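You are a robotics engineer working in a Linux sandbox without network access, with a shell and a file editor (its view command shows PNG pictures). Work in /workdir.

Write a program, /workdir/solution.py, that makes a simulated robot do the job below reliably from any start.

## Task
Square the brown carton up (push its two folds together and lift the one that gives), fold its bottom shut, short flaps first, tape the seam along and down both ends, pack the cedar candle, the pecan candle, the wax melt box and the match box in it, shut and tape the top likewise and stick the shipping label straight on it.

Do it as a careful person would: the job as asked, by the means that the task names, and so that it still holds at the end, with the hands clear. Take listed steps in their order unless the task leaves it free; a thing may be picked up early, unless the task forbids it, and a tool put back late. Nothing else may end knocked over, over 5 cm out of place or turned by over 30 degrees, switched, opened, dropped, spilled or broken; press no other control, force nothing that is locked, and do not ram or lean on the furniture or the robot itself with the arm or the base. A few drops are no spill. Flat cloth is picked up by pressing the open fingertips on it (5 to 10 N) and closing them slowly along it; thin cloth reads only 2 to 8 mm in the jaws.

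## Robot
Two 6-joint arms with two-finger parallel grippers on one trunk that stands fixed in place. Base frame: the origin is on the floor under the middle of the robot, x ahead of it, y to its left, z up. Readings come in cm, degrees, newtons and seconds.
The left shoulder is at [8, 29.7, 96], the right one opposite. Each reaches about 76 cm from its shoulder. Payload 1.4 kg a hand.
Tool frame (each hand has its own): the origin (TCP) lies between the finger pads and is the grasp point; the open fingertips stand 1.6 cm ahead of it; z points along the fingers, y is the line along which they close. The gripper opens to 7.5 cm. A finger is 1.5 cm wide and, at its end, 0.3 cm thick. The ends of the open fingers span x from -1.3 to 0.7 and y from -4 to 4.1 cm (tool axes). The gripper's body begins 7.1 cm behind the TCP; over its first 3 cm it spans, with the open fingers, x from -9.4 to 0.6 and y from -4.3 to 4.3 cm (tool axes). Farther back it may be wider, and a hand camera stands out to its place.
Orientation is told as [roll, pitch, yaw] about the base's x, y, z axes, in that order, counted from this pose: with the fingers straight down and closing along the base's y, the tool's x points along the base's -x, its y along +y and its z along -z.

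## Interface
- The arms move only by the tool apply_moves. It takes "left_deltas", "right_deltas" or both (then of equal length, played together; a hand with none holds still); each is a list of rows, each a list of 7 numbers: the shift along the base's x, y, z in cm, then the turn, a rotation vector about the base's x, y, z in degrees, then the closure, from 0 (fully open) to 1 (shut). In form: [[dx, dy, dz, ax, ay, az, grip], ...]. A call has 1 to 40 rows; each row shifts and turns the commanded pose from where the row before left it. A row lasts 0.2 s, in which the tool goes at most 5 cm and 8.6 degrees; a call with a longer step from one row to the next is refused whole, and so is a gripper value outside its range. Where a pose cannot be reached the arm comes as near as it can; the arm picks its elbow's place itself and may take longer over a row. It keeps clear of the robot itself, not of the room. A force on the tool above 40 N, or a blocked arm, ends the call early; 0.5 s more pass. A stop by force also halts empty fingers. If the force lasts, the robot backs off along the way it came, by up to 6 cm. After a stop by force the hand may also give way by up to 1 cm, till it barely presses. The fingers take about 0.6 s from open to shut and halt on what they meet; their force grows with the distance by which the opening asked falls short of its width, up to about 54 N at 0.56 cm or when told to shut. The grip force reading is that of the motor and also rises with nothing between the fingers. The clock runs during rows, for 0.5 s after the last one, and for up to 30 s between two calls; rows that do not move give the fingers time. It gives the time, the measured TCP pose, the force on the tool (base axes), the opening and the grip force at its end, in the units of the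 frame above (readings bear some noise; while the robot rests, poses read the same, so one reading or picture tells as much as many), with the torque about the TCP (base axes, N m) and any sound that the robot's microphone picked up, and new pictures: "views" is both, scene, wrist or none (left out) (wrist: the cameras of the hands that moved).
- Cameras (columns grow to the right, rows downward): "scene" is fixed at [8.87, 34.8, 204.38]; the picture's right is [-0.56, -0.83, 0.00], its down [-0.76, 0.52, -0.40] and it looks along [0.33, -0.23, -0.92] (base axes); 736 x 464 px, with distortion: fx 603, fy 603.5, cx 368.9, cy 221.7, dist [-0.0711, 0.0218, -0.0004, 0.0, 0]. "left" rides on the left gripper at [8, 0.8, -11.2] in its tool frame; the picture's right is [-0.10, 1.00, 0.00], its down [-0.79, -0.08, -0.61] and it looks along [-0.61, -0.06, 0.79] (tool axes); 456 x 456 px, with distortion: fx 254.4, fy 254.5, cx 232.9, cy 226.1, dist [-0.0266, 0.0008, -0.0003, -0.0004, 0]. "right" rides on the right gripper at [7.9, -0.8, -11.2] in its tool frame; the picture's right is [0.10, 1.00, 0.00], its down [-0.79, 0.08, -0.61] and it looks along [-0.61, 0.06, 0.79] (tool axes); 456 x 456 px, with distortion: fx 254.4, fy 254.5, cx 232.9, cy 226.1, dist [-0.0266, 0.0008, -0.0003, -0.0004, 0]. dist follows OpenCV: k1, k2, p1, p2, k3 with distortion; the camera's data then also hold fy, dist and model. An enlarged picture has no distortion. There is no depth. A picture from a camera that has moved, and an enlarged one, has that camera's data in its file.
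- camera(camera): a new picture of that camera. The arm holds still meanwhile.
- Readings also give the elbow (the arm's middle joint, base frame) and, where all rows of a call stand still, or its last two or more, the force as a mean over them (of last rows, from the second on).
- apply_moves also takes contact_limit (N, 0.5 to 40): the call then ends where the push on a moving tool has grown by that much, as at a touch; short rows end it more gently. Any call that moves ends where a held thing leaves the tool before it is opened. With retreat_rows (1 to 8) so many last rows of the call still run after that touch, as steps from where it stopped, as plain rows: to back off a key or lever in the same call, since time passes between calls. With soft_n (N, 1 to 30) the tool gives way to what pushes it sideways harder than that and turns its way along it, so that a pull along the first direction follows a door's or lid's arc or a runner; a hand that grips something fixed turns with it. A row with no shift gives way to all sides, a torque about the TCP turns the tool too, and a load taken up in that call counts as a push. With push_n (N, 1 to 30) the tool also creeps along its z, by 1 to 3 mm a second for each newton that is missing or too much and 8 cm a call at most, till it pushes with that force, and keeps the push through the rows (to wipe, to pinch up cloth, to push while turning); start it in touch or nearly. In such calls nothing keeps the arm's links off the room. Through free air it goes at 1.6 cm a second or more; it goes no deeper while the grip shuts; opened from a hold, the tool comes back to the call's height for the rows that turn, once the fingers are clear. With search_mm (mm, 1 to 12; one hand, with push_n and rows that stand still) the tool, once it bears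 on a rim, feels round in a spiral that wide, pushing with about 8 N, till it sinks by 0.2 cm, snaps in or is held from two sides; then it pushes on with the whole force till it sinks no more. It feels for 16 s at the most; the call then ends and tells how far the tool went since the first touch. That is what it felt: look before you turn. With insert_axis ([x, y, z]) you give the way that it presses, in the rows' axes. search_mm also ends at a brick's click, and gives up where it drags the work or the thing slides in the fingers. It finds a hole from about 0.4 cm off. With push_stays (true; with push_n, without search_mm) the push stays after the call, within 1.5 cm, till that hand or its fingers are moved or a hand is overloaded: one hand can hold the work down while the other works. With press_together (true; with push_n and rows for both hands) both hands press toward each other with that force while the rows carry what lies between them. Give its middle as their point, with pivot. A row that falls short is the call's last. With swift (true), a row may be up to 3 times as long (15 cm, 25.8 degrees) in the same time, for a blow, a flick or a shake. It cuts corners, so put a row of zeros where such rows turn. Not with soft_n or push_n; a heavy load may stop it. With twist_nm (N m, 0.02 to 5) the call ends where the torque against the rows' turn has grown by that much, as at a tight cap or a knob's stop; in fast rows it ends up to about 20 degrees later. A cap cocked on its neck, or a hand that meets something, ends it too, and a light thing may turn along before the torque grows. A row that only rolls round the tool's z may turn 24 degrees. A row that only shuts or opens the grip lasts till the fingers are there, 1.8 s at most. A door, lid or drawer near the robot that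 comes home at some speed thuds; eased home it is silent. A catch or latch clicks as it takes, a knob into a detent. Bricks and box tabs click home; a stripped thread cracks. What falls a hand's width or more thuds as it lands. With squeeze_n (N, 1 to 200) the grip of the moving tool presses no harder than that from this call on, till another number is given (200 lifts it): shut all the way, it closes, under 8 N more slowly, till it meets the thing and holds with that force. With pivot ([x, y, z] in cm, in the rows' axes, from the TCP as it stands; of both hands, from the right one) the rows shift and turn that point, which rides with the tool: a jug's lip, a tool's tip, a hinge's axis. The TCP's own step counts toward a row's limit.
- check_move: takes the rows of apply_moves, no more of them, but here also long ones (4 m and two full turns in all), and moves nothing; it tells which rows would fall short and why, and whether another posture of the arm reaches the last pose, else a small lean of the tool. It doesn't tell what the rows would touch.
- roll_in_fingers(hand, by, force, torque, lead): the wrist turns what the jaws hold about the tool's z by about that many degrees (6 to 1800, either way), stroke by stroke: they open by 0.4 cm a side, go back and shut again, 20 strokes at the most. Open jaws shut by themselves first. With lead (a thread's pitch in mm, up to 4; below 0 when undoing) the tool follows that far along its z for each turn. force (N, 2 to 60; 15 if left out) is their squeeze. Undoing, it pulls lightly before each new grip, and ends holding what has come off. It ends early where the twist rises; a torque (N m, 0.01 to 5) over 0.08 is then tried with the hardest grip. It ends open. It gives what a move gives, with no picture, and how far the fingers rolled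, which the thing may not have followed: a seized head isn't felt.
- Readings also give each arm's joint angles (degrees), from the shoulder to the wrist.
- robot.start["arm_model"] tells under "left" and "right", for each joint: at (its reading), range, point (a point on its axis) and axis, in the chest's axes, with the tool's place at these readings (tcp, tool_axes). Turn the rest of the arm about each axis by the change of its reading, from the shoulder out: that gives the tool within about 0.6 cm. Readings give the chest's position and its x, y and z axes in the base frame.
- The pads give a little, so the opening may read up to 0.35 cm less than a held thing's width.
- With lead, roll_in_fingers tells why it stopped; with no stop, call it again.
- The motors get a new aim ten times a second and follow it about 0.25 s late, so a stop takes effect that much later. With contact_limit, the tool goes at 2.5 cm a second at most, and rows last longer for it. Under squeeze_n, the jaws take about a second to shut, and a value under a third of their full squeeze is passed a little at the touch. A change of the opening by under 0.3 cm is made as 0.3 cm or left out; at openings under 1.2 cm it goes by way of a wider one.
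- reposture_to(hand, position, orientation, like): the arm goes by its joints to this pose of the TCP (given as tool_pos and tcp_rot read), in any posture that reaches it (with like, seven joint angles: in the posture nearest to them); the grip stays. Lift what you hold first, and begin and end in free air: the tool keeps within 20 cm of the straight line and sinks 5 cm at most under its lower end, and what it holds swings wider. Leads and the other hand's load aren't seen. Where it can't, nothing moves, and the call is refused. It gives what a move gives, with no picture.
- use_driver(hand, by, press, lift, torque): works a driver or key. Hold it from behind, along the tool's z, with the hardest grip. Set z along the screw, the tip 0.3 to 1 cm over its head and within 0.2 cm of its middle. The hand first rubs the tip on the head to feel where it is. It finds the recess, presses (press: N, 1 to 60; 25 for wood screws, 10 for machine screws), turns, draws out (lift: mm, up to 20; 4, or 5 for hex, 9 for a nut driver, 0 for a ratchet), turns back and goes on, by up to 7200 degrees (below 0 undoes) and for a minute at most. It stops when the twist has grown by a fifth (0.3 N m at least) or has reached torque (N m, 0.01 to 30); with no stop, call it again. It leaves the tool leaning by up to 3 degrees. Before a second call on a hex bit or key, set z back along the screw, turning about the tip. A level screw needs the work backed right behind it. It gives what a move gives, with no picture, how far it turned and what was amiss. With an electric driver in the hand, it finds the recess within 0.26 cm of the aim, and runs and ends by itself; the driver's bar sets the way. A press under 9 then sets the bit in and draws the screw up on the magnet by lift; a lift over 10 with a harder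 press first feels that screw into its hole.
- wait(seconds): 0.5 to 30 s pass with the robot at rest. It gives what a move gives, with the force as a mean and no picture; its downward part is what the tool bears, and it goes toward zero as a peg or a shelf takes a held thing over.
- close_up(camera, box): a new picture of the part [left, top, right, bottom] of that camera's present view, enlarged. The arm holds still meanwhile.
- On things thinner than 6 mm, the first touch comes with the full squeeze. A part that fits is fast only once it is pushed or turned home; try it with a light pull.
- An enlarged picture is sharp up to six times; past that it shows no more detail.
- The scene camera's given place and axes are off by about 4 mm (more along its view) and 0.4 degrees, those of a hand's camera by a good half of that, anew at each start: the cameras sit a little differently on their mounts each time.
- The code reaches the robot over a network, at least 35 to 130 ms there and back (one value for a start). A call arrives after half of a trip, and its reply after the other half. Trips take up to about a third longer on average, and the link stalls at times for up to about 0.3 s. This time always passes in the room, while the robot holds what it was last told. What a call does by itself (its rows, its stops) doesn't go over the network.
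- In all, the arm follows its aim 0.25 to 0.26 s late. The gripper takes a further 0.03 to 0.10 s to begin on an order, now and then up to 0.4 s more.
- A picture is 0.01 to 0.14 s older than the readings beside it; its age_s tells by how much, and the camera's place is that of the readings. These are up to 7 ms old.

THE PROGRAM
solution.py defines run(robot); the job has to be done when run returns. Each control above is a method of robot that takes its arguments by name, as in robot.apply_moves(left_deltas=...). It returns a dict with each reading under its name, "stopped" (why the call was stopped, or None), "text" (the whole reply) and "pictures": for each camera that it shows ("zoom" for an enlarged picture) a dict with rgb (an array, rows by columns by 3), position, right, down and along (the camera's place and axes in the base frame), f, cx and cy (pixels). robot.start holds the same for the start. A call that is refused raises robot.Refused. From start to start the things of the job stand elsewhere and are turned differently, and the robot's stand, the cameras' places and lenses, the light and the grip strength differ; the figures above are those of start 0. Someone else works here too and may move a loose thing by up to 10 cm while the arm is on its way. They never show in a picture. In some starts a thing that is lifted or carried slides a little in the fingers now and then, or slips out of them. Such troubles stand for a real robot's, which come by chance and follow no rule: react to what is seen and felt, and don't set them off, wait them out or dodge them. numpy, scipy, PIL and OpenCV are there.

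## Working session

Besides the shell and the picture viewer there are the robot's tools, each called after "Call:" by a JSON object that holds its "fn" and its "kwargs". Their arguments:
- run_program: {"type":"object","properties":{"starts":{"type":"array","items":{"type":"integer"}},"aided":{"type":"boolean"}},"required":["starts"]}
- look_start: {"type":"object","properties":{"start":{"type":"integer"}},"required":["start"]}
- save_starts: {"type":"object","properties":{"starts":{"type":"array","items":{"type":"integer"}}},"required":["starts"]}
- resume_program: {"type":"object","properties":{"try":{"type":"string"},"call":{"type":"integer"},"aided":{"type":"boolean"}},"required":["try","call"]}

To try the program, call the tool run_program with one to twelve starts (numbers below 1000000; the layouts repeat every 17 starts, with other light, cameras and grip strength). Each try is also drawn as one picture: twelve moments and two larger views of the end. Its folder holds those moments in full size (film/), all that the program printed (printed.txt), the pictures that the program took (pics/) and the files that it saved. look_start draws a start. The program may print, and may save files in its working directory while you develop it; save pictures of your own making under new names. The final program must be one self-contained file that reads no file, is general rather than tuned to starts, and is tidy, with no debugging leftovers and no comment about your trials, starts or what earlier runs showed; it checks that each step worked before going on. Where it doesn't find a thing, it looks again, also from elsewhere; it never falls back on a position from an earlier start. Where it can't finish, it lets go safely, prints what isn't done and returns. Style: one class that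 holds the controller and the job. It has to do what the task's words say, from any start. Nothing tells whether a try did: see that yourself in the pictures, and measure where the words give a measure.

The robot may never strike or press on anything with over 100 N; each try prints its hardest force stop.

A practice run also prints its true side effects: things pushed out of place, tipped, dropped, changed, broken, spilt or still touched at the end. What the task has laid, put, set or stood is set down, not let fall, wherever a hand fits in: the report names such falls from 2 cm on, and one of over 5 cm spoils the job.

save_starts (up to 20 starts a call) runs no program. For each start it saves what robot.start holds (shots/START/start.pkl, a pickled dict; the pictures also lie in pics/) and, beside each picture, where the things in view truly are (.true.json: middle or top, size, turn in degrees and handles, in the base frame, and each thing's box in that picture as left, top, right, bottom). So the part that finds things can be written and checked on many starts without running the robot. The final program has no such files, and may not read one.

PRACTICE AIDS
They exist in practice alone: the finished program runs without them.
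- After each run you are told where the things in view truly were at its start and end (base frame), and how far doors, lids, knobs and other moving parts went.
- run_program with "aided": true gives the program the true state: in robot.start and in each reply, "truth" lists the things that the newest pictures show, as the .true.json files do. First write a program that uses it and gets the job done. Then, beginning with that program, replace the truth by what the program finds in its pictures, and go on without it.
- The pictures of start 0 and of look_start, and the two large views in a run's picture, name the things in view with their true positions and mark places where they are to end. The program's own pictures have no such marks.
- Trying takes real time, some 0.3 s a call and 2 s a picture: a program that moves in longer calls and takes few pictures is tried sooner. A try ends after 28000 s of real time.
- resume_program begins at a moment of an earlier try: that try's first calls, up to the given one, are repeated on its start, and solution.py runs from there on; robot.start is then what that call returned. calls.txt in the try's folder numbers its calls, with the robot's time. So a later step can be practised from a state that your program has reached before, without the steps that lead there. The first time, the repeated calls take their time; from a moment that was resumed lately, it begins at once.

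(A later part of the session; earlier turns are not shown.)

```bash
cd /workdir && cat src/dev.py | head -120
```

```text
# ================= development only =================
import pickle,time
np.set_printoptions(precision=2, suppress=True, linewidth=200)
KPTS={'brown carton':('centre',(0,-7.42,0)),'brown carton back wall':('centre',(0,7.42,0)),'brown carton left wall':('centre',(10.68,0,0)),'brown carton right wall':('centre',(-10.68,0,0))}
for _e,_s in (('top',1),('bottom',-1)):
    for _n,_p in (('front',(0,-7.42,5.1)),('back',(0,7.42,5.1)),('left',(10.68,0,4.7)),('right',(-10.68,0,4.7))): KPTS[f'brown carton {_n} {_e} flap']=('pivot',(_p[0],_p[1],_s*_p[2]))
OFF={0:(0,0),1:(-10,-5),2:(5,-5),3:(5,5),4:(0,5),5:(5,-5),6:(-5,0),7:(-5,0),8:(-10,-5),9:(-10,0),10:(0,-5),11:(-5,-5),12:(-5,5),13:(-5,5),14:(-10,-5),15:(0,-5),16:(0,10)}
def rpy(r,p,y): return Rotation.from_euler('xyz',[r,p,y],degrees=True).as_matrix()@DOWN
def fm(v,n=1): return '['+' '.join(f'{round(float(x),n)+0.:.{n}f}' if n else str(int(round(x))) for x in np.ravel(v))+']'
def blank(p): return {**p,'rgb':np.zeros_like(p['rgb'])}
class Dev(Packer):
    pics=False; verbose=True
    def __init__(s,robot):
        s.T={}; s.now={}; s.n=0; s.dry=type(robot).__name__=='Dry'; s.log=[]; s.marks={}; s.robot=robot
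        if 'STATE' in globals():
            import base64,zlib; s.__dict__.update(pickle.loads(zlib.decompress(base64.b85decode(STATE))))
        else: s.note(robot.start); super().__init__(robot)
        if s.dry: robot.ctl=s
        s.__dict__.setdefault('upto',0); s.__dict__.setdefault('card',CARD_TINT); s.setbacks=0; s.__dict__.setdefault('label_hold',None); s.__dict__.setdefault('unsure',set()); s.brief=[]; s.t0=time.time(); s.stop=99; s.troubles=0
    def skip_(s,k): return k<s.upto or k>=s.stop
    def done_(s,k):
        s.upto=k+1; s.mark(f's{k+1}'); s.brief.append(f"s{k+1}={s.n}/{s.reply['t']:.0f}")
        if k==1 and s.T and not s.dry: s.report_survey()
        s.dump()
    def trouble_(s,e):
        import traceback; s.troubles+=1; s.brief.append(f'[#{s.n} {type(e).__name__[:3]} {e}]')
        print(); print(''.join(traceback.format_tb(e.__traceback__)[-5:]) if type(e) is not RuntimeError else '>'.join(f.name for f in traceback.extract_tb(e.__traceback__)))
        s.mark(f'e{s.troubles}')
        if s.troubles>=s.patience: raise KeyboardInterrupt
    patience=4
    def dump(s):
        if not s.dry: pickle.dump(s.log,open('replies.pkl','wb')); pickle.dump(s.marks,open('marks.pkl','wb'))
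    def mark(s,name):
        st={k:v for k,v in s.__dict__.items() if k not in('robot','log','marks','dry','overviews','pics','verbose','patience','note_')}
        st['reply']={k:v for k,v in s.reply.items() if k not in('pictures','text')}
        st['scene']=blank(s.scene); st['lenses']={h:blank(p) for h,p in s.lenses.items()}
        s.marks[name]=pickle.dumps(st); print(f'\n@{name}={s.n} t{s.reply["t"]:.0f}',end=' ')
    def note(s,r):
        if r.get('truth'): s.now={t['name']:t for t in r['truth']}; s.T.update(s.now)
    def call(s,name,**a):
        try: r=super().call(name,**a)
        except s.robot.Refused as e: print('REFUSED',name,e); s.n+=1; raise
        s.n+=1; s.note(r); s.log.append({'n':s.n,'call':name,**{k:v for k,v in r.items() if k not in('pictures','text')}})
        short=[(k[:5],r[k]) for k in r if 'out of reach' in k]
        if r.get('stopped') or short: print(f'  #{s.n} STOP',(r.get('stopped') or '')[8:85],short or '')
        for k in r:
            if k=='heard' or 'leant' in k: print(f'  #{s.n} NOTE',k,str(r[k])[:60]); s.brief+=[f"#{s.n}:{k[:16] if k!='heard' else str(r[k])[:12]}"]*(not any(w in str(r[k]) for w in('rip','snap')))
        if r.get('stopped') or short: s.brief.append(f"#{s.n}:"+str(r.get('stopped') or short[0][1]).split(': ')[1][4:34])
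        return r
    def placed(s,camera,picture):
        p=super().placed(camera,picture)
        if s.log and not s.dry and picture['rgb'].any() and picture is not s.scene and picture['rgb'] is not s.lenses.get(camera,s.scene)['rgb']:
            s.log[-1]['pic']={**p,'rgb':cv2.imencode('.jpg',p['rgb'],[1,96,cv2.IMWRITE_JPEG_SAMPLING_FACTOR,cv2.IMWRITE_JPEG_SAMPLING_FACTOR_444])[1]}
            s.log[-1]['st']=dict(cam=camera,K=s.carton,folds=dict(s.folds),angle=s.angle,M={h:s.measured(h) for h in SIDE},grip=getattr(s,'grip',None))
        return p
    def ang(s,n): return s.now.get('brown carton '+n,{}).get('now')
    def lw(s): return s.ang('left wall') or s.ang('right wall') or (180-s.ang('back wall') if s.ang('back wall') else 90)
    def K(s):
        th=s.lw(); a=[];b=[]
        for t in s.now.values():
            if t['name'] in KPTS: k,p=KPTS[t['name']]; a.append((p[0]-p[1]*cos(th),p[1]*sin(th),p[2])); b.append(t[k])
        a=np.array(a,float);b=np.array(b,float)
        if len(a)<3 or np.linalg.svd(a-a.mean(0))[1][1]<3: return None
        R=Rotation.align_vectors(b-b.mean(0),a-a.mean(0))[0].as_matrix()
        return pose(b.mean(0)-R@a.mean(0),R)
    def state(s):
        o=sorted(''.join(w[0] for w in n.split()[2:4])+f"{t['now']:.0f}" for n,t in s.now.items() if 'flap' in n and abs(t['now'])>2.5)
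        K=s.K()
        if K is not None: o.append(f"w{s.lw():.0f} K{fm(K[:3,3])} x{heading(K[:3,0]):.0f}"+(f" tilt{fm(K[2,:3],2)}" if np.abs(K[2,:3]).max()<.9995 else ''))
        return ' '.join(o)
    def seen_(s,q,n):
        K=s.K(); e=''
        if K is not None: e=f'err{fm(s.carton[:3,3]-K[:3,3])}{wrap(heading(s.carton[:,0])-heading(K[:,0])):.0f},{s.angle-s.lw():.0f}'
        if s.verbose: print(f'#{s.n} saw q{q:.2f}/{n}',' '.join(f'{w[0]}{"tb"[e_<0]}{a:.0f}' for (w,e_),a in s.folds.items() if 3<a and a not in(90,92)),e,'|',s.changed())
    def say(s,tag,hs=tuple(SIDE),extra=''):
        o=f'#{s.n} {tag}'
        for h in hs: o+=f" |{h[0]} {fm(s.tip(h))} F{fm(s.force(h),0)}"+(f' g{s.gap(h):.1f}' if s.gap(h)>.05 else '')
        print(o,extra)
    def snap(s,tag,p=None,half=20,hs=tuple(SIDE)):
        p=s.carton[:3,3] if p is None else p
        pic=s.picture('scene',box_corners(pose(p),vec(half,half,half/2))*1.); s.say(tag,hs,s.changed()); return pic
    def note_(s,tag,*extra,hs=tuple(SIDE),p=None,half=15):
        if s.pics and not s.dry: s.snap(f'{tag}'+''.join(' '+fm(e) for e in extra),p,half,hs)
    def log_(s,what,o,room):
        o=np.array(o,float)
        if s.verbose: print(f'<{what}:',(fm(o[:3,3])+f'{heading(o[:,0]):.0f}') if o.shape==(4,4) else fm(o,0),fm(room)[1:-1]+'>',end=' ')
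    tight=[]
    def tight_(s,r,st): s.tight=s.tight[-40:]+[(r,st)]
    def changed(s):
        now=s.state(); was=getattr(s,'was',''); s.was=now
        import re; sp=lambda t: re.findall(r'[^ \[]+(?:\[[^\]]*\])?',t)
        return ' '.join(w for w in sp(now) if w not in sp(was))
    def tapes(s): return ' '.join(str({k:v for k,v in t.items() if k not in('box',)}) for n,t in s.now.items() if 'tape' in n and 'gun' not in n)
    def rep(s,tag,S):
        if s.dry or not s.pics: return
        s.picture('scene',box_corners(pose(S[:3,3]),vec(20,20,8))); L=inverse(S)@s.measured('left')@inverse(s.grip)
        K=s.K(); o=''
        if K is not None:
            e=np.sign(K[2,2]); d=s.shift if hasattr(s,'shift') else vec(.6,.55,0)
            H=gun_true(s,shifted(s.measured('left')@inverse(s.grip),-d)); T=inverse(seam_frame(K,e))@H
            o=f"true{fm(apply(T,ROLLER))} l{np.degrees(np.arctan2(T[0,0],-T[2,0])):.0f} s{np.degrees(np.arcsin(T[2,2])):.0f} y{np.degrees(np.arcsin(T[0,2])):.0f}"
        print(f'#{s.n}',tag,fm(apply(L,ROLLER)),o,'F',fm(S[:3,:3].T@s.force('left'),0),s.changed())
    def irep(s,name,grip,M=None):
        if s.dry or not s.pics: return
        s.picture('left'); t=s.now.get(name); me=s.measured('left')@inverse(grip)
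        print(f'#{s.n}',name[:3],'at',fm(apply(inverse(s.carton),me[:3,3])),'err',t and fm(me[:3,3]-t['centre']),t and t.get('tilt'),'lag',fm(s.lag('left')),'F',fm(s.force('left'),0),f"g{s.gap('left')}",s.changed())
    def inside(s,seen=()):
        K=s.K(); tr=lambda n: f"={fm(apply(inverse(K),s.now[n]['centre']))}t{s.now[n].get('tilt',0):.0f}" if K is not None and n in s.now else ''
        print(f'#{s.n}',*[f"{n[:3]}{'?'*(n not in seen)}{fm(M[:2,3])}{heading(M[:,0]):.0f}"+tr(n) for n,M in s.packed.items()])
    def gunH(s):
        g=s.T['red tape gun']; R=rot(Z,g['yaw']); return pose(vec(*g['centre'])+R@vec(-2.4,-1.7,0),R)
    def report_survey(s):
        T=s.T; o=[f"edge {s.edge} board {fm(s.world['board'][0][:2,3]-(9.2,0))} {s.world['board'][1][1]:.0f} bench {fm(s.bench[:2],0)}"]
        if 'red tape gun' in T: H=s.gunH(); o.append(f"gun{fm(s.gun[:2,3]-H[:2,3])}{heading(s.gun[:,0])-heading(H[:,0]):.0f}")
        for n,M in [*s.items.items(),('shipping label',s.label)]:
            if n in T: o.append(n[:3]+fm(M[:2,3]-T[n]['centre'][:2])+('' if 'candle' in n else f"{wrap(heading(M[:,0])-T[n]['yaw'],90):.0f}"))
        print(*o,'cloth' in s.world and fm(s.world['cloth'][0][:2,3]-s.world['cloth'][1][:2],0))
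def gun_true(c,H0):
    g=c.now.get('red tape gun')
```

```bash
cd /workdir && sed -n 55,95p runs/086_start180/log.txt | cut -c1-260; grep -a "^ *\(34[2-5]\|45[1-3]\|50[6-9]\)" runs/086_start180/calls.txt | cut -c1-200; cat src/p7_pack.py
```

```text
<skew: [] 0.4> #301 saw q0.85/1  err[0.1 -0.2 0.0]-0,-0 | lb91 K[43.9 -3.0 83.6] x50
<hold: [0.0 -2.8 3.0]-1 2.0> <pinch: [32 45 45 40 15 15] > #305 saw q0.86/1  err[0.2 -0.2 0.0]0,-0 | fb90
<skew: [] 3.1> #315 saw q0.95/1  err[0.1 -0.2 0.0]0,-0 | lb90 rb90 K[44.6 -6.0 81.2] x51
<turn the match box: [41.0 38.0 77.1]90 1.7> <slid: [0.1 0.0 1.1]0 8.2> #339 saw q0.87/2  err[0.1 -0.2 0.1]0,0 | bb90 K[44.6 -5.9 81.2]
  #344 NOTE the left forearm leant on something, up to 6 N 
#351 saw q0.82/2  err[0.2 -0.2 0.1]-0,-0 | K[44.4 -5.8 81.2] x52
#352 mat[4.8 0.4]3=[4.7 0.4 -3.4]t0
#355 saw q0.87/2  err[0.1 -0.2 0.1]0,0 | fb90 K[44.5 -5.8 81.2]
#370 saw q0.80/2  err[0.2 -0.2 0.1]-1,-1 | K[43.2 -4.5 81.2] x61
#371 mat[5.4 2.0]-9=[5.2 2.0 -3.4]t0
#374 saw q0.84/2  err[0.2 -0.2 0.1]-0,-1 | 
#388 saw q0.83/2  err[0.2 -0.3 0.1]-0,-0 | K[42.3 -4.0 81.2] x64
#389 mat[5.4 2.4]-12=[5.4 2.3 -3.4]t0
#392 saw q0.84/2  err[0.2 -0.3 0.1]-0,-0 | 
#407 saw q0.83/2  err[0.2 -0.3 0.1]0,-0 | K[42.3 -4.1 81.2] x63
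#408 mat[5.8 2.9]-15=[5.6 2.8 -3.4]t0

@s6=408 t818 <hold: [0.0 0.0 2.0]0 2.0> <pinch: [40 45 45 40 15 15] > #412 saw q0.96/1  err[0.1 -0.3 0.0]0,0 | rb90
<skew: [] -1.0> #422 saw q0.91/1  err[0.2 -0.2 0.0]0,0 | K[44.7 -5.7 81.2] x52
<turn the wax melt box: [41.0 38.0 77.4]90 1.7> <slid: [0.2 0.0 1.4]0 8.1> #447 saw q0.84/2  err[0.1 -0.3 0.1]0,0 | bb90
  #452 NOTE the left forearm leant on something, up to 4 N 
#459 saw q0.78/2  err[0.0 -0.3 0.1]-0,-1 | K[44.8 -5.7 81.2]
#460 mat[5.5 2.6]-15=[5.6 2.8 -3.4]t0 wax[-2.2 -0.1]0=[-2.2 0.1 -3.2]t4
#463 saw q0.84/2  err[0.1 -0.3 0.1]-1,-1 | fb90 K[44.8 -5.8 81.2]
#476 saw q0.89/2  err[0.2 -0.3 0.1]-0,-0 | bb90 K[44.4 -5.5 81.2] x51
#477 mat[5.8 2.4]-15=[5.7 2.6 -3.4]t0 wax[-1.9 4.4]3=[-1.9 4.7 -3.2]t4

@s7=477 t945 <slid: [0.0 0.0 1.9]0 8.1> #489 saw q0.86/2  err[0.2 -0.3 0.1]-0,-0 | fb90 lb90 K[44.5 -5.5 81.2]
#500 saw q0.86/2  err[0.3 -0.2 0.1]-0,0 | 
#501 mat[5.8 2.9]-18=[5.7 2.8 -3.4]t0 wax?[-1.9 4.4]3=[-2.0 4.7 -3.2]t4 ced[1.9 -2.2]0=[1.8 -2.2 -2.7]t5
#504 saw q0.82/2  err[0.2 -0.3 0.1]-0,-0 | bb90 K[44.4 -5.4 81.2]
  #508 STOP in row 6 (left hand): the arm was blocked (forearm on something outside); the 
  #508 NOTE the left forearm leant on something, up to 12 N 
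#519 saw q0.87/2  err[0.2 -0.3 0.1]-0,-0 | K[44.6 -5.5 81.2]
#520 mat[5.9 3.1]-21=[5.8 3.0 -3.4]t0 wax?[-1.9 4.4]3=[-2.0 4.8 -3.2]t4 ced[1.4 -4.5]0=[1.5 -4.5 -2.7]t5

@s8=520 t1024 <slid: [0.0 0.0 1.9]0 8.2> #532 saw q0.80/2  err[0.1 -0.3 0.1]-0,0 | fb90 rb90 K[44.5 -5.5 81.2]
#544 saw q0.83/2  err[0.0 -0.4 0.1]-1,-1 | bb90 K[44.6 -5.5 81.2]
#545 mat?[5.9 3.1]-21=[5.8 3.0 -3.4]t0 wax?[-1.9 4.4]3=[-1.9 4.9 -3.2]t4 ced[2.1 -5.0]0=[2.3 -4.6 -2.7]t6 pec[-2.0 -1.9]0=[-2.3 -1.5 -2.7]t6

@s9=545 t1072 <work on the carton: [45.0 -1.0 81.3]36 2.8> <hold: [0.0 0.0 2.0]0 2.0> <pinch: [32 60 60 40 0 0] > #550 saw q0.91/1  err[0.1 -0.2 0.0]0,0 | fb90 lb90
342 716.8 s apply_moves
343 718.8 s apply_moves
344 720.0 s apply_moves
345 721.2 s apply_moves
451 903.2 s apply_moves
452 904.6 s apply_moves
453 905.8 s apply_moves
506 1002.7 s apply_moves
507 1004.7 s apply_moves
508 1006.5 s apply_moves
509 1007.7 s apply_moves

    # ---- packing

    def packing_place(self):
        """Where the open carton stands so that the left hand reaches all the berths in it."""
        near = self.work_place(1)

        def room(K):
            poses = [[K @ fingers_inside(name, np.sign(BERTHS[name][0]) * FARTHEST_OUT, y, 1)] for name in ITEMS for y in (-3.5, .8)]
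            reach = self.rooms('left', poses, 6, ('table', 'carton', 'item'))[0].min()
            pinch = [self.rooms(hand, [[self.pinch_pose(hand, K, pose(2 * Z), 32, swing, 3)] for swing in (-20, 0, 20, 40)], 0,
                                ('table', 'carton'), give=5)[0].max() for hand in SIDE]
            return (min(2, self.carton_room(K), reach, *pinch) - .03 * np.linalg.norm(K[:2, 3] - near[:2, 3])
                    - .005 * heading(K[:, 0]))
        return self.best([standing(pose((x, y, 0), rot(Z, yaw)), self.folds) for x in range(35, 48, 2)
                          for y in range(-6, 10, 3) for yaw in (40, 50, 60, 70)], room, 'pack the carton')

    def grip_style(self, name, M, tilts):
        """The most room that the hand has to take the thing at M with one of these tilts, and the style that gives it."""
        styles = np.array(list(itertools.product(range(0, 360, 10 if 'candle' in name else 180), tilts, range(-16, 17, 4))))
        paths = [[backed(at, 8), backed(at, 3), at, shifted(at, 6 * Z)] for style in styles for at in [M @ item_grip(name, *style)]]
        room = np.min([self.rooms('left', paths, ITEMS[name][2][1] + spread, ('table', 'tray', skip))[0] + allowed
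                       for spread, skip, allowed in ((2, 'item', 0), (2, 'item ' + name, .8), (0, 'item ' + name, .8))], 0)
        score = room.clip(max=2) - np.abs(styles) @ (0, .01, .03) - .02 * np.abs(styles[:, 2] - lean_inside(name, BERTHS[name][1]))
        return score.max(), styles[score.argmax()]

    def find_item(self, name):
        """Looks for the thing in the carton, where the hand lost it, where it stood, and round the tray."""
        if 'item ' + name not in self.world and self.search_carton(name):
            return
        last = self.items[name][:3, 3].copy()
        places = [place for place in (self.lost_at, last, last - 9 * X, last + 9 * Y, last - 9 * Y) if place is not None]
        self.seek('left', lambda picture: self.see_items(picture, [name], 60), places, name)

    def grasp(self, name, at, style):
        """Shuts the fingers on the thing. False if it is not between them."""
        self.reach('left', at)
        self.move('left', gap=0, hold=6, squeeze_n=SQUEEZE)
        self.note_('grip ' + name[:3], style, hs=['left'], p=at[:3, 3], half=9)
        if not self.holds('left', ITEMS[name][2][1]):
            return False
        self.held, self.grip = name, item_grip(name, 0, *style[1:]) @ pose(apply(inverse(at), self.measured('left')[:3, 3]) * (1, 0, 1))
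        self.load['left'] = moved_balls(inverse(self.grip), item_balls(name))
        del self.world['item ' + name]
        return True

    def take_item(self, name, tilts):
        """Takes the thing and lifts it. False if it is not in the hand."""
        before = self.items[name]
        _, style = self.grip_style(name, before, tilts)
        self.travel('left', backed(before @ item_grip(name, *style), 9), gap=ITEMS[name][2][1] + 2.1)
        if not self.see_items(self.picture('left'), [name]):
            self.find_item(name)
            if steps_between(before, self.items[name], 2, 15) == 1:
                self.travel('left', backed(self.items[name] @ item_grip(name, *style), 9))
        if steps_between(before, self.items[name], 2, 15) > 1:
            return False
        at = self.items[name] @ item_grip(name, *style)
        self.move('left', backed(at, 3), step=1.5)
        if not self.grasp(name, at, style):
            self.move('left', backed(at, 9), gap=7.5, step=1)
            return False
        self.move('left', shifted(at, 7 * Z), step=1.2)
        self.irep(name, self.grip)
        return True

    def holds(self, hand, width):
        return -.7 < self.gap(hand) - width < .9

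    def set_down(self, name, at):
        """Lowers the held thing from just above this pose of the hand till it stands, and opens the fingers a little."""
        self.reach('left', shifted(at, .6 * Z), .7)
        self.move('left', shifted(self.aim['left'], -(1.1 + max(self.lag('left')[2], 0)) * Z), step=.5)
        self.let_go()
        self.move('left', gap=max(self.gap('left'), ITEMS[name][2][1]) + .9, hold=3)

    def put_aside(self, name, M):
        self.travel('left', shifted(M @ self.grip, 5 * Z))
        self.set_down(name, M @ self.grip)
        self.move('left', backed(M @ self.grip, 7), step=1)
        self.place_item(name, M)

    def restage(self, name):
        """Sets the thing down in a free place, turned so that it can be taken with the grip that its berth needs."""
        if not self.take_item(name, range(-40, 41, 10)):
            return

        def room(M):
            setting = self.rooms('left', [[M @ self.grip, shifted(M @ self.grip, 6 * Z)]], 7, ('table', 'tray'))[0][0]
            return min(setting, self.grip_style(name, M, [tilt_inside(abs(BERTHS[name][0]))])[0]) if setting > -2 else setting
        places = [vec(x, y, TABLE + ITEMS[name][2][2] / 2) for x in np.arange(self.edge + 6, 58, 2) for y in range(10, 48, 2)]
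        free = sorted((place for place in places if self.clear_of(place[None], 'table') > 6.5), key=lambda place: np.hypot(*place[:2] - (42, 30)))
        M = self.best([pose(place, rot(Z, yaw)) for place in (self.items[name][:3, 3], *free[:20:4]) for yaw in range(0, 360, 30)],
                      room, f'turn the {name}')
        self.put_aside(name, M)

    def clearest(self, M, gap, play):
        """The pose near M in which the left hand is clearest of the carton and the goods. Play: shifts and turns allowed."""
        K = self.carton
        boxes = [box for part, box in carton_plates(K, self.folds).items() if not part.endswith('-1')]
        boxes += [(K @ at, ITEMS[name][2] / 2) for name, at in self.packed.items() if play[0]]
        steps = self.random.uniform(-1, 1, (600, 4)) * self.random.random((600, 1)) ** .5 * play
        poses = np.array([nudge(np.r_[K[:3, :2] @ step[:2], K[:3, :2] @ step[2:]], apply(M, FINGERTIP)) @ M for step in steps])
        q, margin = self.joints('left', poses)
        balls = self.balls('left', q, gap)
        room = np.array([margin / 3, *(box_gap(balls, box) for box in boxes)])
        k = np.argmin(np.exp(-2 * room.clip(-5)).sum(0) + steps ** 2 @ (.01, .01, .0005, .0005))
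        self.tight_(room[:, k].min(), steps[k])
        return poses[k]

    def way_in(self, at, gap):
        """Poses that lead down to this one in the carton."""
        way = [at]
        for rise in (.8, *[2.4] * 8):
            way.append(self.clearest(shifted(way[-1], rise * Z), gap, (1.6, 1.6, 8, 6)))
        return way[:0:-1]

    def enter(self, inside, gap, opening=None):
        """Takes the hand down to just above this pose in the carton's frame. Gives that pose in the base frame."""
        for _ in self.till_still():
            self.travel('left', self.way_in(self.carton @ inside, gap)[0], gap=opening)
        way = self.way_in(self.carton @ inside, gap)
        for part in (way[:2], way[2:5], way[5:7], way[7:]):
            self.move('left', *(shifted(M, self.lag('left').clip(-.8, .8) * (1, 1, 0)) for M in part), step=1)
        return self.carton @ inside

    def leave(self, at, name):
        """Takes the hand up out of the carton, and sees where the thing lies in it."""
        self.move('left', *self.way_in(at, self.gap('left'))[::-1], step=1.2)
        self.carton_moved()
        if not self.see_packed(name) and not self.search_carton(name):
            self.packed.pop(name, None)

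    def see_packed(self, wanted):
        """Notes where the left hand's camera shows the goods in the carton. False if it does not show the wanted one."""
        picture, seen = self.picture('left'), []
        for name in {*self.packed, wanted}:
            M, score = top_of(picture, name, self.carton @ pose(FLOOR * Z), (LENGTH / 2 + .5, WIDTH / 2 + .5))
            if score > (.35 if name == wanted else .5):
                self.packed[name] = shifted(M, FLOOR * Z)
                seen.append(name)
        self.inside(seen)
        return wanted in seen

    def search_carton(self, name):
        """Looks into the open carton from both of its ends. True if the thing is seen in it."""
        for turn, x, y in ('wax melt box', 3, 0), ('wax melt box', 0, -3), ('match box', -1, 0), ('match box', 2, -3):
            M = self.carton @ pose(y * Y) @ fingers_inside(turn, x, -2, 21)
            if self.room('left', [M], 0) > 0:
                self.travel('left', M, gap=0)
                if self.see_packed(name):
                    return True
        return False

    def put_in(self, name):
        """Lowers the thing that the hand holds onto the carton's floor, and takes the hand out again."""
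        _, width, height = ITEMS[name][2]
        self.travel('left', self.way_in(self.carton @ berth(name, self.grip), width)[0])
        slid, score = top_of(self.picture('left'), name, self.measured('left') @ inverse(self.grip) @ pose(-height / 2 * Z), (7, 6))
        self.log_('slid', slid, score * 10)
        if score > .4 and (np.abs(slid[:2, 3]) < (2, .8)).all():
            self.grip = shifted(self.grip, -slid[0, 3] * X)
        at = self.enter(berth(name, self.grip), width)
        self.irep(name, self.grip)
        self.set_down(name, at)
        self.irep(name, self.grip)
        self.packed[name] = pose((*BERTHS[name][:2], FLOOR + height / 2))
        self.leave(at, name)

    def shove(self, name):
        """Pushes the thing along the carton's floor toward a long wall, with the back of one finger."""
        (x, side, far), way = pushed_side(name, self.packed[name]), np.sign(BERTHS[name][2])
        first, last = side - 1.35 * way - .35, side + (far - .2) * way - .2
        end = np.clip(last, -1.8, 0)
        spread, height = 2 * abs(last - end), max(1, ITEMS[name][2][2] - 1.8)
        finger = lambda y, gap: self.clearest(self.carton @ fingers_inside(name, x, y, height), gap, (0, 0, 10, 12))
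        self.reach('left', self.enter(inverse(self.carton) @ finger(first, 0), 0, opening=0))
        self.irep(name, np.eye(4))
        self.reach('left', finger(end, spread), .5)
        self.move('left', gap=spread, hold=3)
        self.irep(name, np.eye(4))
        back = finger(end - .5 * way, spread)
        self.move('left', back, gap=0, hold=4)
        self.leave(back, name)

    def pack(self, name):
        """Stands the carton with its open top up, sets the thing into it, and makes room for the next."""
        self.packing = self.packing_place() if self.packing is None else self.packing
        self.stand_carton(self.packing, 5 if self.packed else 2.5)
        self.park('right', self.carton[:3, 3])
        tilts, misses = [tilt_inside(abs(BERTHS[name][0]))], 0
        for _ in range(9):
            if name in self.packed:
                if not BERTHS[name][2] or pushed_side(name, self.packed[name])[2] < .8 + .5 * self.setbacks:
                    return
                self.shove(name)
            elif 'item ' + name not in self.world:
                self.find_item(name)
            elif misses == 2 or self.grip_style(name, self.items[name], tilts)[0] < .25 - .5 * self.setbacks:
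                self.restage(name)
                misses = 0
            elif self.take_item(name, tilts):
                self.put_in(name)
            else:
                misses += 1
        raise RuntimeError(f'the {name} does not go into the carton')
```

```bash
cd /workdir && cat src/p1_ctl.py
```

```text
class Packer:
    """The controller of the two arms, and the job."""

    def __init__(self, robot):
        self.robot = robot
        self.reply = robot.start
        self.errors = {hand: 0 * ARM_ERRORS for hand in SIDE}
        self.scene, self.scene_fix = robot.start['pictures']['scene'], np.eye(4)
        self.aim = {hand: self.read(hand) for hand in SIDE}
        self.sent, self.unsure = dict(self.aim), set()
        self.lenses = {hand: moved_picture(robot.start['pictures'][hand], inverse(self.read(hand))) for hand in SIDE}
        self.weight = {hand: NO_WEIGHT for hand in SIDE}
        self.closure = {hand: 0. for hand in SIDE}
        self.load = {hand: NO_LOAD for hand in SIDE}
        self.world = {'robot': (pose((5.5, 0, 75.3)), vec(13.5, 42.5, 15)),
                      'mast': (pose((-4, 0, 150)), vec(7, 7, 62)),
                      **{hand + ' shoulder': (pose(arm_base(hand) + X), vec(5, 5, 4.5)) for hand in SIDE},
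                      'table': (pose((70, 0, TABLE - 20)), vec(50, 120, 20))}
        self.carton, self.folds, self.angle, self.card = None, {}, FLAT, CARD_TINT
        self.items, self.packed, self.strips = {}, {}, set()
        self.packing = self.gun = self.gun_home = self.label = self.label_hold = None
        self.held = self.grip = self.lost_at = None
        self.setbacks, self.random = 0, np.random.default_rng(0)

    # ---- readings

    def call(self, name, **arguments):
        reply = getattr(self.robot, name)(**arguments)
        if 'left_tool_pos' in reply:
            self.reply = reply
        return reply

    def read(self, hand):
        turn = Rotation.from_euler('xyz', self.reply[hand + '_tcp_rot'], degrees=True).as_matrix()
        return pose(self.reply[hand + '_tool_pos'], turn @ DOWN)

    def measured(self, hand):
        return true_pose(hand, self.read(hand), self.errors[hand])

    def joints(self, hand, M, give=0.):
        errors = self.errors[hand]
        return solve_joints(hand, M)[0], solve_joints(hand, inverse(base_error(hand, errors)) @ M, errors[:6], give)[1]

    def lag(self, hand, point=FINGERTIP):
        """How far this point of the tool has come to rest short of its aim."""
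        return apply(self.aim[hand], point) - apply(self.measured(hand), point)

    def tip(self, hand):
        return apply(self.measured(hand), FINGERTIP)

    def gap(self, hand):
        return self.reply[hand + '_finger_gap']

    def force(self, hand):
        return np.array(self.reply[hand + '_wrist_force'], float)

    def place_carton(self, K, folds=None, angle=None):
        """Notes the carton's pose, and such of its flaps' angles and its walls' angle as have changed."""
        self.carton, self.folds, self.angle = K, {**self.folds, **(folds or {})}, angle or self.angle
        self.world.update(carton_plates(K, self.folds, self.angle))

    def place_item(self, name, M):
        """Notes where the thing stands: on the tray, or on the table beside it."""
        half = ITEMS[name][2] / 2
        beside = 'tray' in self.world and box_gap(np.array([[*M[:2, 3], TRAY, 0]]), self.world['tray']) > 2
        M = pose((*M[:2, 3], (TABLE if beside else TRAY) + half[2]), M[:3, :3])
        self.items[name], self.world['item ' + name] = M, (M, half[1:] if 'candle' in name else half)

    # ---- moving

    def bearing(self, hand, M):
        """The command that brings the hand to M, given the arm's errors and the weight of what it holds."""
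        weight, centre = self.weight[hand]
        return read_pose(hand, loaded(hand, M, weight * Z, apply(M, centre)) if weight else M, self.errors[hand])

    def follow(self, paths, gaps=None, step=2.5, turn=6., hold=1, **options):
        """Takes the hands through their waypoints in step with each other. False if the robot stopped short."""
        for hand, gap in (gaps or {}).items():
            self.closure[hand] = float(np.clip(1 - gap / 7.5, 0, 1))
        paths = {hand: [self.aim[hand], *paths.get(hand, [self.aim[hand]])] for hand in {**paths, **(gaps or {})}}
        rows = in_step(paths, step, turn)
        self.aim.update({hand: poses[-1] for hand, poses in rows.items()})
        rows = {hand: [self.sent[hand]] + [self.bearing(hand, M) for M in poses[1:]] for hand, poses in rows.items()}
        rows = in_step(rows, min(1.5 * step, 4.9), min(1.5 * turn, 8.5))
        rows = {hand: poses + poses[-1:] * hold for hand, poses in rows.items()}
        for first in range(0, max(map(len, rows.values())) - 1, 40):
            part = {hand: poses[first:first + 41] for hand, poses in rows.items()}
            deltas = {hand + '_deltas': [np.r_[B[:3, 3] - A[:3, 3], rotvec(B[:3, :3] @ A[:3, :3].T),
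                                               self.closure[hand]].tolist() for A, B in zip(poses, poses[1:])]
                      for hand, poses in part.items()}
            reply = self.call('apply_moves', **deltas, **options)
            short = {key.split()[0]: int(re.search(r'\d+', text).group()) for key, text in reply.items() if 'out of reach' in key}
            for hand in SIDE if reply['stopped'] else part:
                self.sent[hand] = self.read(hand) if reply['stopped'] else part[hand][min(short.values(), default=-1) - (hand in short)]
                if reply['stopped'] or short:
                    self.aim[hand] = self.measured(hand)
                    self.unsure.add(hand)
            self.check_hold()
            if reply['stopped'] or short:
                return False
        return True

    def settle(self, hand):
        """After a call that ended early the commanded pose is known only roughly: sets it anew, in free air."""
        if hand in self.unsure:
            M = self.sent[hand]
            turn = Rotation.from_matrix(M[:3, :3] @ DOWN).as_euler('xyz', degrees=True)
            with contextlib.suppress(self.robot.Refused):
                if not self.call('reposture_to', hand=hand, position=M[:3, 3].tolist(), orientation=turn.tolist())['stopped']:
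                    self.unsure.remove(hand)
        return True

    def check_hold(self):
        name = self.held
        if name and self.gap('left') < (ITEMS[name][2][1] if name in ITEMS else HANDLE_WIDTH) - 1.2 and not self.dry:
            self.let_go()
            self.lost_at = np.r_[self.tip('left')[:2], TRAY]
            raise RuntimeError(f'the {name} slipped out of the fingers')

    def let_go(self):
        self.held, self.load['left'], self.weight['left'] = None, NO_LOAD, NO_WEIGHT

    def move(self, hand, *poses, gap=None, **options):
        return self.follow({hand: poses or [self.aim[hand]]}, None if gap is None else {hand: gap}, **options)

    def reach(self, hand, M, step=1.):
        """Takes the hand to M, leading it by what it trails."""
        self.move(hand, shifted(M, self.lag(hand).clip(-.8, .8)), step=step)
        for _ in range(2):
            off = apply(M, FINGERTIP) - self.tip(hand)
            if np.linalg.norm(off) > .2:
                self.move(hand, shifted(self.aim[hand], off.clip(-.7, .7)), step=step)

    def balls(self, hand, q, gap=None):
        gap = self.gap(hand) if gap is None else gap
        return arm_balls(hand, q, np.vstack([hand_balls(hand, gap), self.load[hand]]))

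    def clearances(self, hand, q, gap=None, skip=()):
        """For each of these joint angles: how near the arm comes to each known thing, and to the other arm."""
        balls = self.balls(hand, q, gap)
        near = [box_gap(balls, box) for name, box in self.world.items() if not name.startswith(tuple(skip))]
        if 'arm' not in skip:
            other = OTHER[hand]
            near.append(arm_gap(balls, self.balls(other, solve_joints(other, self.aim[other])[0])))
        return np.stack(near, -1)

    def clear_of(self, points, skip=('table', 'carton')):
        """How near these points, or balls, come to the other things."""
        balls = np.c_[points, 0 * points[:, 0]][:, :4]
        return min(box_gap(balls, box) for name, box in self.world.items() if not name.startswith(skip))

    def room(self, hand, poses, gap=None, skip=('arm',)):
        """The least room along a path in cm, where four degrees from a joint's limit count as one."""
        q, margin = self.joints(hand, densified(poses))
        leap = np.abs(np.diff(q, axis=0)).max(initial=0)
        return min(margin.min() / 4, margin.min() - 3, (60 - leap) / 4, self.clearances(hand, q, gap, skip).min())

    def rooms(self, hand, paths, gap, skip=(), touched=None, give=0):
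        """For many paths of equal length: the least room along each, and the arm's balls at each of their poses.

        Touched lists a box for each pose, which only the fingers may meet. Give: degrees that the wrist needs to press.
        """
        q, margin = self.joints(hand, np.asarray(paths), give)
        balls = self.balls(hand, q, gap)
        room = np.minimum(margin.min(1), 70 - np.abs(np.diff(q, axis=1)).max((1, 2), initial=0)) / 4
        room = np.minimum(room, self.joints(hand, np.asarray(paths))[1].min(1) - 3)
        live = room > -2
        for name, box in self.world.items():
            if not name.startswith(tuple(skip)):
                room[live] = np.minimum(room[live], box_gap(balls[live], box).min(1, initial=9))
        for k, box in enumerate(touched or ()):
            room[live] = np.minimum(room[live], .8 + box_gap(balls[live, k, TIP_BALLS:], box))
        return room, balls

    def way_out(self, hand, M, gap, skip=()):
        """The pose in free air to which a short straight way leads from M, away from all that is near."""
        ways = np.array([*(unit(vec(*v)) for v in itertools.product((-1, 0, 1), (-1, 0, 1), (0, 1)) if any(v)), -M[:3, 2]])
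        lengths = np.array([0, .7, 1.5, 2.5, 4, 6, 8.5])
        poses = np.array([[shifted(M, way * length) for length in lengths] for way in ways])
        q, margin = self.joints(hand, poses)
        near = np.minimum(self.clearances(hand, q, gap, skip), FREE_AIR)
        loss = (np.minimum(near[:, :1], 1.5) - near).clip(0).max(-1) + (min(3, margin[0, 0]) - margin).clip(0)
        score = near.min(-1) - 3 * np.maximum.accumulate(loss, axis=1) - .06 * lengths
        return poses[np.unravel_index(score.argmax(), score.shape)]

    def plan(self, hand, first, last, gap, skip, detour):
        """Tool poses that lead from the first to the last clear of everything, by way of random waypoints if need be."""
        ends = solve_joints(hand, np.array([first, last]))[0]
        tight, weight = self.clearances(hand, ends, gap, skip), vec(3, 3, 2, 1.3, 1.3, .8)
        leg = lambda a, b: np.linspace(a, b, 2 + int(np.linalg.norm((b - a) * weight) / 6))[1:]

        def free(q):
            gone = np.linalg.norm((q[:, None] - ends) * weight, axis=-1)
            return (self.clearances(hand, q, gap, skip) >= np.minimum(wanted, (tight - .3 + .02 * gone[..., None]).min(1))).all(-1)

        for wanted, count in ((3, 60), (2.5, 150), (1.5, 300), (1, 500)):
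            vias = ends[0] + (ends[1] - ends[0]) * self.random.uniform(-.2, 1.2, (count, 1)).clip(0, 1)
            vias += self.random.normal(size=(count, 6)) * self.random.uniform(10, 60, (count, 1)) / weight
            vias = vias.clip(JOINT_LOW + 8, JOINT_HIGH - 8)
            nodes, sound = np.vstack([ends, vias[free(vias)]]), set()
            cost = np.linalg.norm((nodes[:, None] - nodes) * weight, axis=-1) ** (1 if wanted == 3 else 2)
            cost[0, 1] *= not detour
            for _ in range(count):
                before, route = dijkstra(cost, indices=0, return_predecessors=True)[1], [1]
                if before[1] < 0:
                    break
                while route[0]:
                    route.insert(0, before[route[0]])
                legs = {(a, b): leg(nodes[a], nodes[b]) for a, b in zip(route, route[1:])}
                for (a, b), q in legs.items():
                    if (a, b) in sound or (free(q[::5]).all() and free(q).all()):
                        sound.add((a, b))
                    else:
                        cost[a, b] = cost[b, a] = 0
                if sound >= set(legs):
                    return list(arm_frames(hand, np.vstack(list(legs.values())))[0])
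        raise RuntimeError(f'no free way for the {hand} hand')

    def travel(self, hand, goal, gap=None, skip=()):
        """Takes the hand out into free air, through it, and in to the goal."""
        if self.joints(hand, goal)[1] < 0:
            raise RuntimeError(f'the {hand} hand cannot reach its next place')
        widest = max(self.gap(hand), gap or 0)
        for detour in range(3):
            first, last = self.way_out(hand, self.aim[hand], self.gap(hand), skip), self.way_out(hand, goal, widest, skip)
            way, kept = self.plan(hand, first, last, widest, skip, detour), [first]
            for here, after in zip(way, way[1:]):
                if steps_between(kept[-1], after, 4, 8) > 1:
                    kept.append(here)
            if ((np.allclose(first, self.aim[hand]) or self.move(hand, first, step=1.5, hold=0)) and self.settle(hand)
                    and self.move(hand, *kept[1:], last, gap=gap, step=4, turn=8)
                    and (np.allclose(last, goal) or self.move(hand, goal, step=1.5))):
                return
        raise RuntimeError(f'the {hand} hand is held up on its way')

    def park(self, hand, target=None):
        """Takes the hand out of the other one's way, to where the arm hides little of the target from the scene camera."""
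        target = vec(45, 0, TABLE + 5) if target is None else target
        places = [(swing, out, z) for swing in (20, 40, 60, 80, 100) for out, z in ((22, 101), (30, 104))]
        poses = np.array([pose(arm_base(hand) * (1, 1, 0) + rot(Z, SIDE[hand] * swing) @ (out, 0, z), leaning(SIDE[hand] * swing, 20))
                          for swing, out, z in places])
        points = grid(pose(target), np.linspace(-15, 15, 7), np.linspace(-20, 20, 9))
        hides = [hidden(self.scene['position'], points, balls + (0, 0, 0, 1)).mean()
                 for balls in self.balls(hand, solve_joints(hand, poses)[0])]
        goal = poses[np.argmin(np.array(hides) + np.linspace(0, .06, len(poses)))]
        if np.linalg.norm(self.aim[hand][:3, 3] - goal[:3, 3]) > 2:
            self.travel(hand, goal)
```

```bash
cd /workdir && cat dev/lib.py; grep -n "def arm_balls" -A32 src/p0_geom.py; grep -n "def hand_balls" -A16 src/p0_geom.py; grep -n "board" src/p*.py | cut -c1-200
```

```text
import os,sys,json,glob,pickle
from PIL import Image
for f in sorted(glob.glob('/workdir/src/p[0-8]*.py')): pass
exec(''.join(open(f).read() for f in sorted(glob.glob('/workdir/src/p[0-8]*.py')))+open('/workdir/src/dev.py').read())
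def rundir(run): return sorted(glob.glob('/workdir/runs/*'))[-1] if run=='L' else (run if '/' in run else sorted(glob.glob(f'/workdir/runs/{run.replace(".","_start")}*'))[0])
def load(run,name):
    d=rundir(run); f=sorted(glob.glob(f'{d}/pics/{name}*.png'))[0][:-4]
    p=json.load(open(f+'.json')); p={k:(np.array(v) if isinstance(v,list) else v) for k,v in p.items()}
    p['rgb']=np.array(Image.open(f+'.png').convert('RGB')); return p
def ortho(pic,x0,x1,y0,y1,z,k=40,grid=1,M=np.eye(4)):
    xs=x1-(np.arange(int((x1-x0)*k))+.5)/k; ys=y1-(np.arange(int((y1-y0)*k))+.5)/k
    P=apply(M,np.stack(np.broadcast_arrays(xs[:,None],ys[None,:],z),-1))
    uv=project(pic,P).astype(np.float32)
    im=cv2.remap(pic['rgb'],uv[...,0],uv[...,1],cv2.INTER_CUBIC)
    if grid:
        for x in range(int(np.ceil(x0)),int(x1)+1):
            if x%grid: continue
            cv2.putText(im,str(x),(0,int((x1-x)*k)+4),0,.35,(255,255,0))
            for y in range(int(np.ceil(y0)),int(y1)+1):
                if y%grid==0: cv2.circle(im,(int((y1-y)*k),int((x1-x)*k)),1,(0,255,255),-1)
        for y in range(int(np.ceil(y0)),int(y1)+1):
            if y%grid==0: cv2.putText(im,str(y),(int((y1-y)*k)-7,10),0,.35,(255,255,0))
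    return im
def save(*ims,out='/workdir/dev/o.png',cols=None,s=1):
    if s!=1: ims=[cv2.resize(i,None,fx=s,fy=s,interpolation=cv2.INTER_AREA if s<1 else cv2.INTER_CUBIC) for i in ims]
    cols=cols or len(ims); h=max(i.shape[0] for i in ims); w=max(i.shape[1] for i in ims)
    W=np.zeros((h*((len(ims)+cols-1)//cols),w*cols,3),np.uint8)
    for j,i in enumerate(ims):
        if i.ndim==2: i=np.dstack([i]*3)
        W[(j//cols)*h:(j//cols)*h+i.shape[0],(j%cols)*w:(j%cols)*w+i.shape[1]]=i
    Image.fromarray(W).save(out)
def truth_of(i):
    Tt={}
    for c in ['scene','left','right']:
        for t in json.load(open(f'/workdir/shots/{i}/pics/000_{c}.true.json'))['things']: Tt[t['name']]=t
    return Tt
OFF={0:(0,0),1:(-10,-5),2:(5,-5),3:(5,5),4:(0,5),5:(5,-5),6:(-5,0),7:(-5,0),8:(-10,-5),9:(-10,0),10:(0,-5),11:(-5,-5),12:(-5,5),13:(-5,5),14:(-10,-5),15:(0,-5),16:(0,10)}
def overlay(pic,boxes,im=None,col=None,sp=.4):
    im=pic['rgb'].copy() if im is None else im
    n,l,nr,o=visible_edges({"balls":np.zeros((0,4)),**pic},boxes,sp)
    for p,oo in zip(project(pic,on_boxes(boxes,n,l)),o): cv2.circle(im,(int(p[0]*16),int(p[1]*16)),10,col or ((0,255,0) if oo else (0,200,255)),-1,cv2.LINE_AA,4)
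    return im
def shot(i,cam='scene'):
    st=pickle.load(open(f'/workdir/shots/{i}/start.pkl','rb')); p=st['pictures'][cam]
    return {k:np.array(v) if isinstance(v,list) else v for k,v in p.items()},st
def logged(run):
    out={}
    for r in pickle.load(open(rundir(run)+'/replies.pkl','rb')):
        if 'pic' in r: r['pic']['rgb']=cv2.imdecode(r['pic']['rgb'],1)
        out[r['n']]=r
    return out
def show(run,ns,h=400,cols=3):
    L=logged(run); al=[n for n in L if 'pic' in L[n]]; ims=[]
    for n in ns:
        n=al[n] if n<0 else min(al,key=lambda a:abs(a-n)); i=L[n]['pic']['rgb']; i=cv2.resize(i,(int(i.shape[1]*h/i.shape[0]),h),interpolation=cv2.INTER_AREA)
        cv2.putText(i,str(n),(2,14),0,.5,(255,255,0)); ims.append(i)
    save(*ims,cols=min(cols,len(ims)))
def ctl(run,mark):
    class Dry: pass
    c=Dev.__new__(Dev); c.__dict__.update(pickle.loads(pickle.load(open(rundir(run)+'/marks.pkl','rb'))[mark])); c.dry=True; return c
def trueK(r):
    c=Dev.__new__(Dev); c.now={t['name']:t for t in r['truth']}; return c.K(),c.lw()
def dryctl(i):
    import io,contextlib
    g=dict(globals()); g['ns']={}; src=open('/workdir/dev/dry.py').read(); exec(src[src.index('class Dry'):src.index('if __name__')],g)
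    d=g['Dry'](i); c=DryDev(d); c.verbose=False
    with contextlib.redirect_stdout(io.StringIO()): c.survey()
    return c
280:def arm_balls(hand, q, tool_balls):
281-    """Balls in the base frame that cover the arm, after those that ride on its tool."""
282-    M, points, joint_axes = arm_frames(hand, q)
283-    shoulder, elbow, pitch, wrist = np.moveaxis(points[..., 1:5, :], -2, 0)
284-    k, along = joint_axes[..., 4, :], unit(pitch - elbow)
285-    knee = elbow + 5.8 * np.cross(along, joint_axes[..., 2, :]) + 1.4 * along
286-    links = [(wrist + 5.3 * k, 3.7), ((wrist + 4 * k + pitch) / 2, 3.7), (pitch, 4.4), (elbow, 5), (knee, 4.6)]
287-    links += [(knee + (pitch - knee) * t, 3.9) for t in (.2, .4, .6, .8)]
288-    links += [(elbow + (shoulder - elbow) * t, 3.9) for t in (.2, .4)]
289-    riding = np.einsum('...ij,kj->...ki', M[..., :3, :3], tool_balls[:, :3]) + M[..., None, :3, 3]
290-    centres = np.concatenate([riding, np.stack([p for p, _ in links], -2)], -2)
291-    radii = np.r_[tool_balls[:, 3], [r for _, r in links]]
292-    return np.concatenate([centres, np.broadcast_to(radii[:, None], centres.shape[:-1] + (1,))], -1)
293-
294-
295-def box_gap(balls, box):
296-    """The least distance from the balls to a box given as (pose of its middle, half sizes). Two sizes make it a cylinder."""
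297-    M, half = box
298-    d = np.abs((balls[..., :3] - M[:3, 3]) @ M[:3, :3])
299-    d = (d if len(half) == 3 else np.stack([np.hypot(d[..., 0], d[..., 1]), d[..., 2]], -1)) - half
300-    return (np.linalg.norm(np.maximum(d, 0), axis=-1) + np.minimum(d.max(-1), 0) - balls[..., 3]).min(-1)
301-
302-
303-def arm_gap(balls, others):
304-    """The least distance between two arms, less what the robot itself keeps free round their links."""
305-    r, s = (b[..., 3] + np.r_[np.zeros(b.shape[-2] - len(LINK_GUARD)), LINK_GUARD] for b in (balls, others))
306-    d = np.linalg.norm(balls[..., :, None, :3] - others[..., None, :, :3], axis=-1)
307-    return (d - r[..., :, None] - s[..., None, :]).min((-1, -2))
308-
309-
310-def box_corners(M, half):
311-    return apply(M, np.array(list(itertools.product((-1, 1), repeat=3))) * half)
312-
267:def hand_balls(hand, gap):
268-    """Balls (x, y, z, radius in the tool frame) that cover the fingers, the gripper's body and its camera."""
269-    balls = []
270-    for z, out, radius, xs in ((1.35, .15, .25, (-.35, .35)), (0, .3, .35, (.25, -.6, -1.3)),
271-                               (-2, .55, .6, (0, -1.5, -3)), (-4.3, 1.1, 1, (-.4, -2.5, -4.5)),
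272-                               (-5.8, 1.9, 1, (-.4, -3, -6, -8.5))):
273-        balls += [(x, s * (gap / 2 + out), z, radius) for s in (-1, 1) for x in xs]
274-    balls += [(x, y, -7.5, 1.3) for x in (-.6, -4.4, -8.2) for y in (-3.1, 0, 3.1)]
275-    balls += [(-8.3, 0, -9.5, 1.5), (-4.4, 0, -10.5, 3), (-4.4, 0, -13.5, 3.1), (-4.4, 0, -16.6, 3.3)]
276-    balls += [(x, SIDE[hand] * .5, -11.5, .7) for x in (1, 2.5, 4, 5.5)] + [(8.7, SIDE[hand] * .8, -11.8, 1.8)]
277-    return np.array(balls)
278-
279-
280-def arm_balls(hand, q, tool_balls):
281-    """Balls in the base frame that cover the arm, after those that ride on its tool."""
282-    M, points, joint_axes = arm_frames(hand, q)
283-    shoulder, elbow, pitch, wrist = np.moveaxis(points[..., 1:5, :], -2, 0)
src/p2_see.py:156:        """Finds the table's near edge and the board that leans at its back."""
src/p2_see.py:172:        self.world['board'] = (pose((xs[foot], (across[0] + across[-1]) / 2, TABLE), rot(Y, 35)) @ pose((0, 0, 16)),
src/p2_see.py:264:        self.world['board'] = (pose((self.carton[0, 3] + REACH + 3, 0, TABLE), rot(Y, 35)) @ pose((0, 0, 16)), vec(.3, 40, 16))
```

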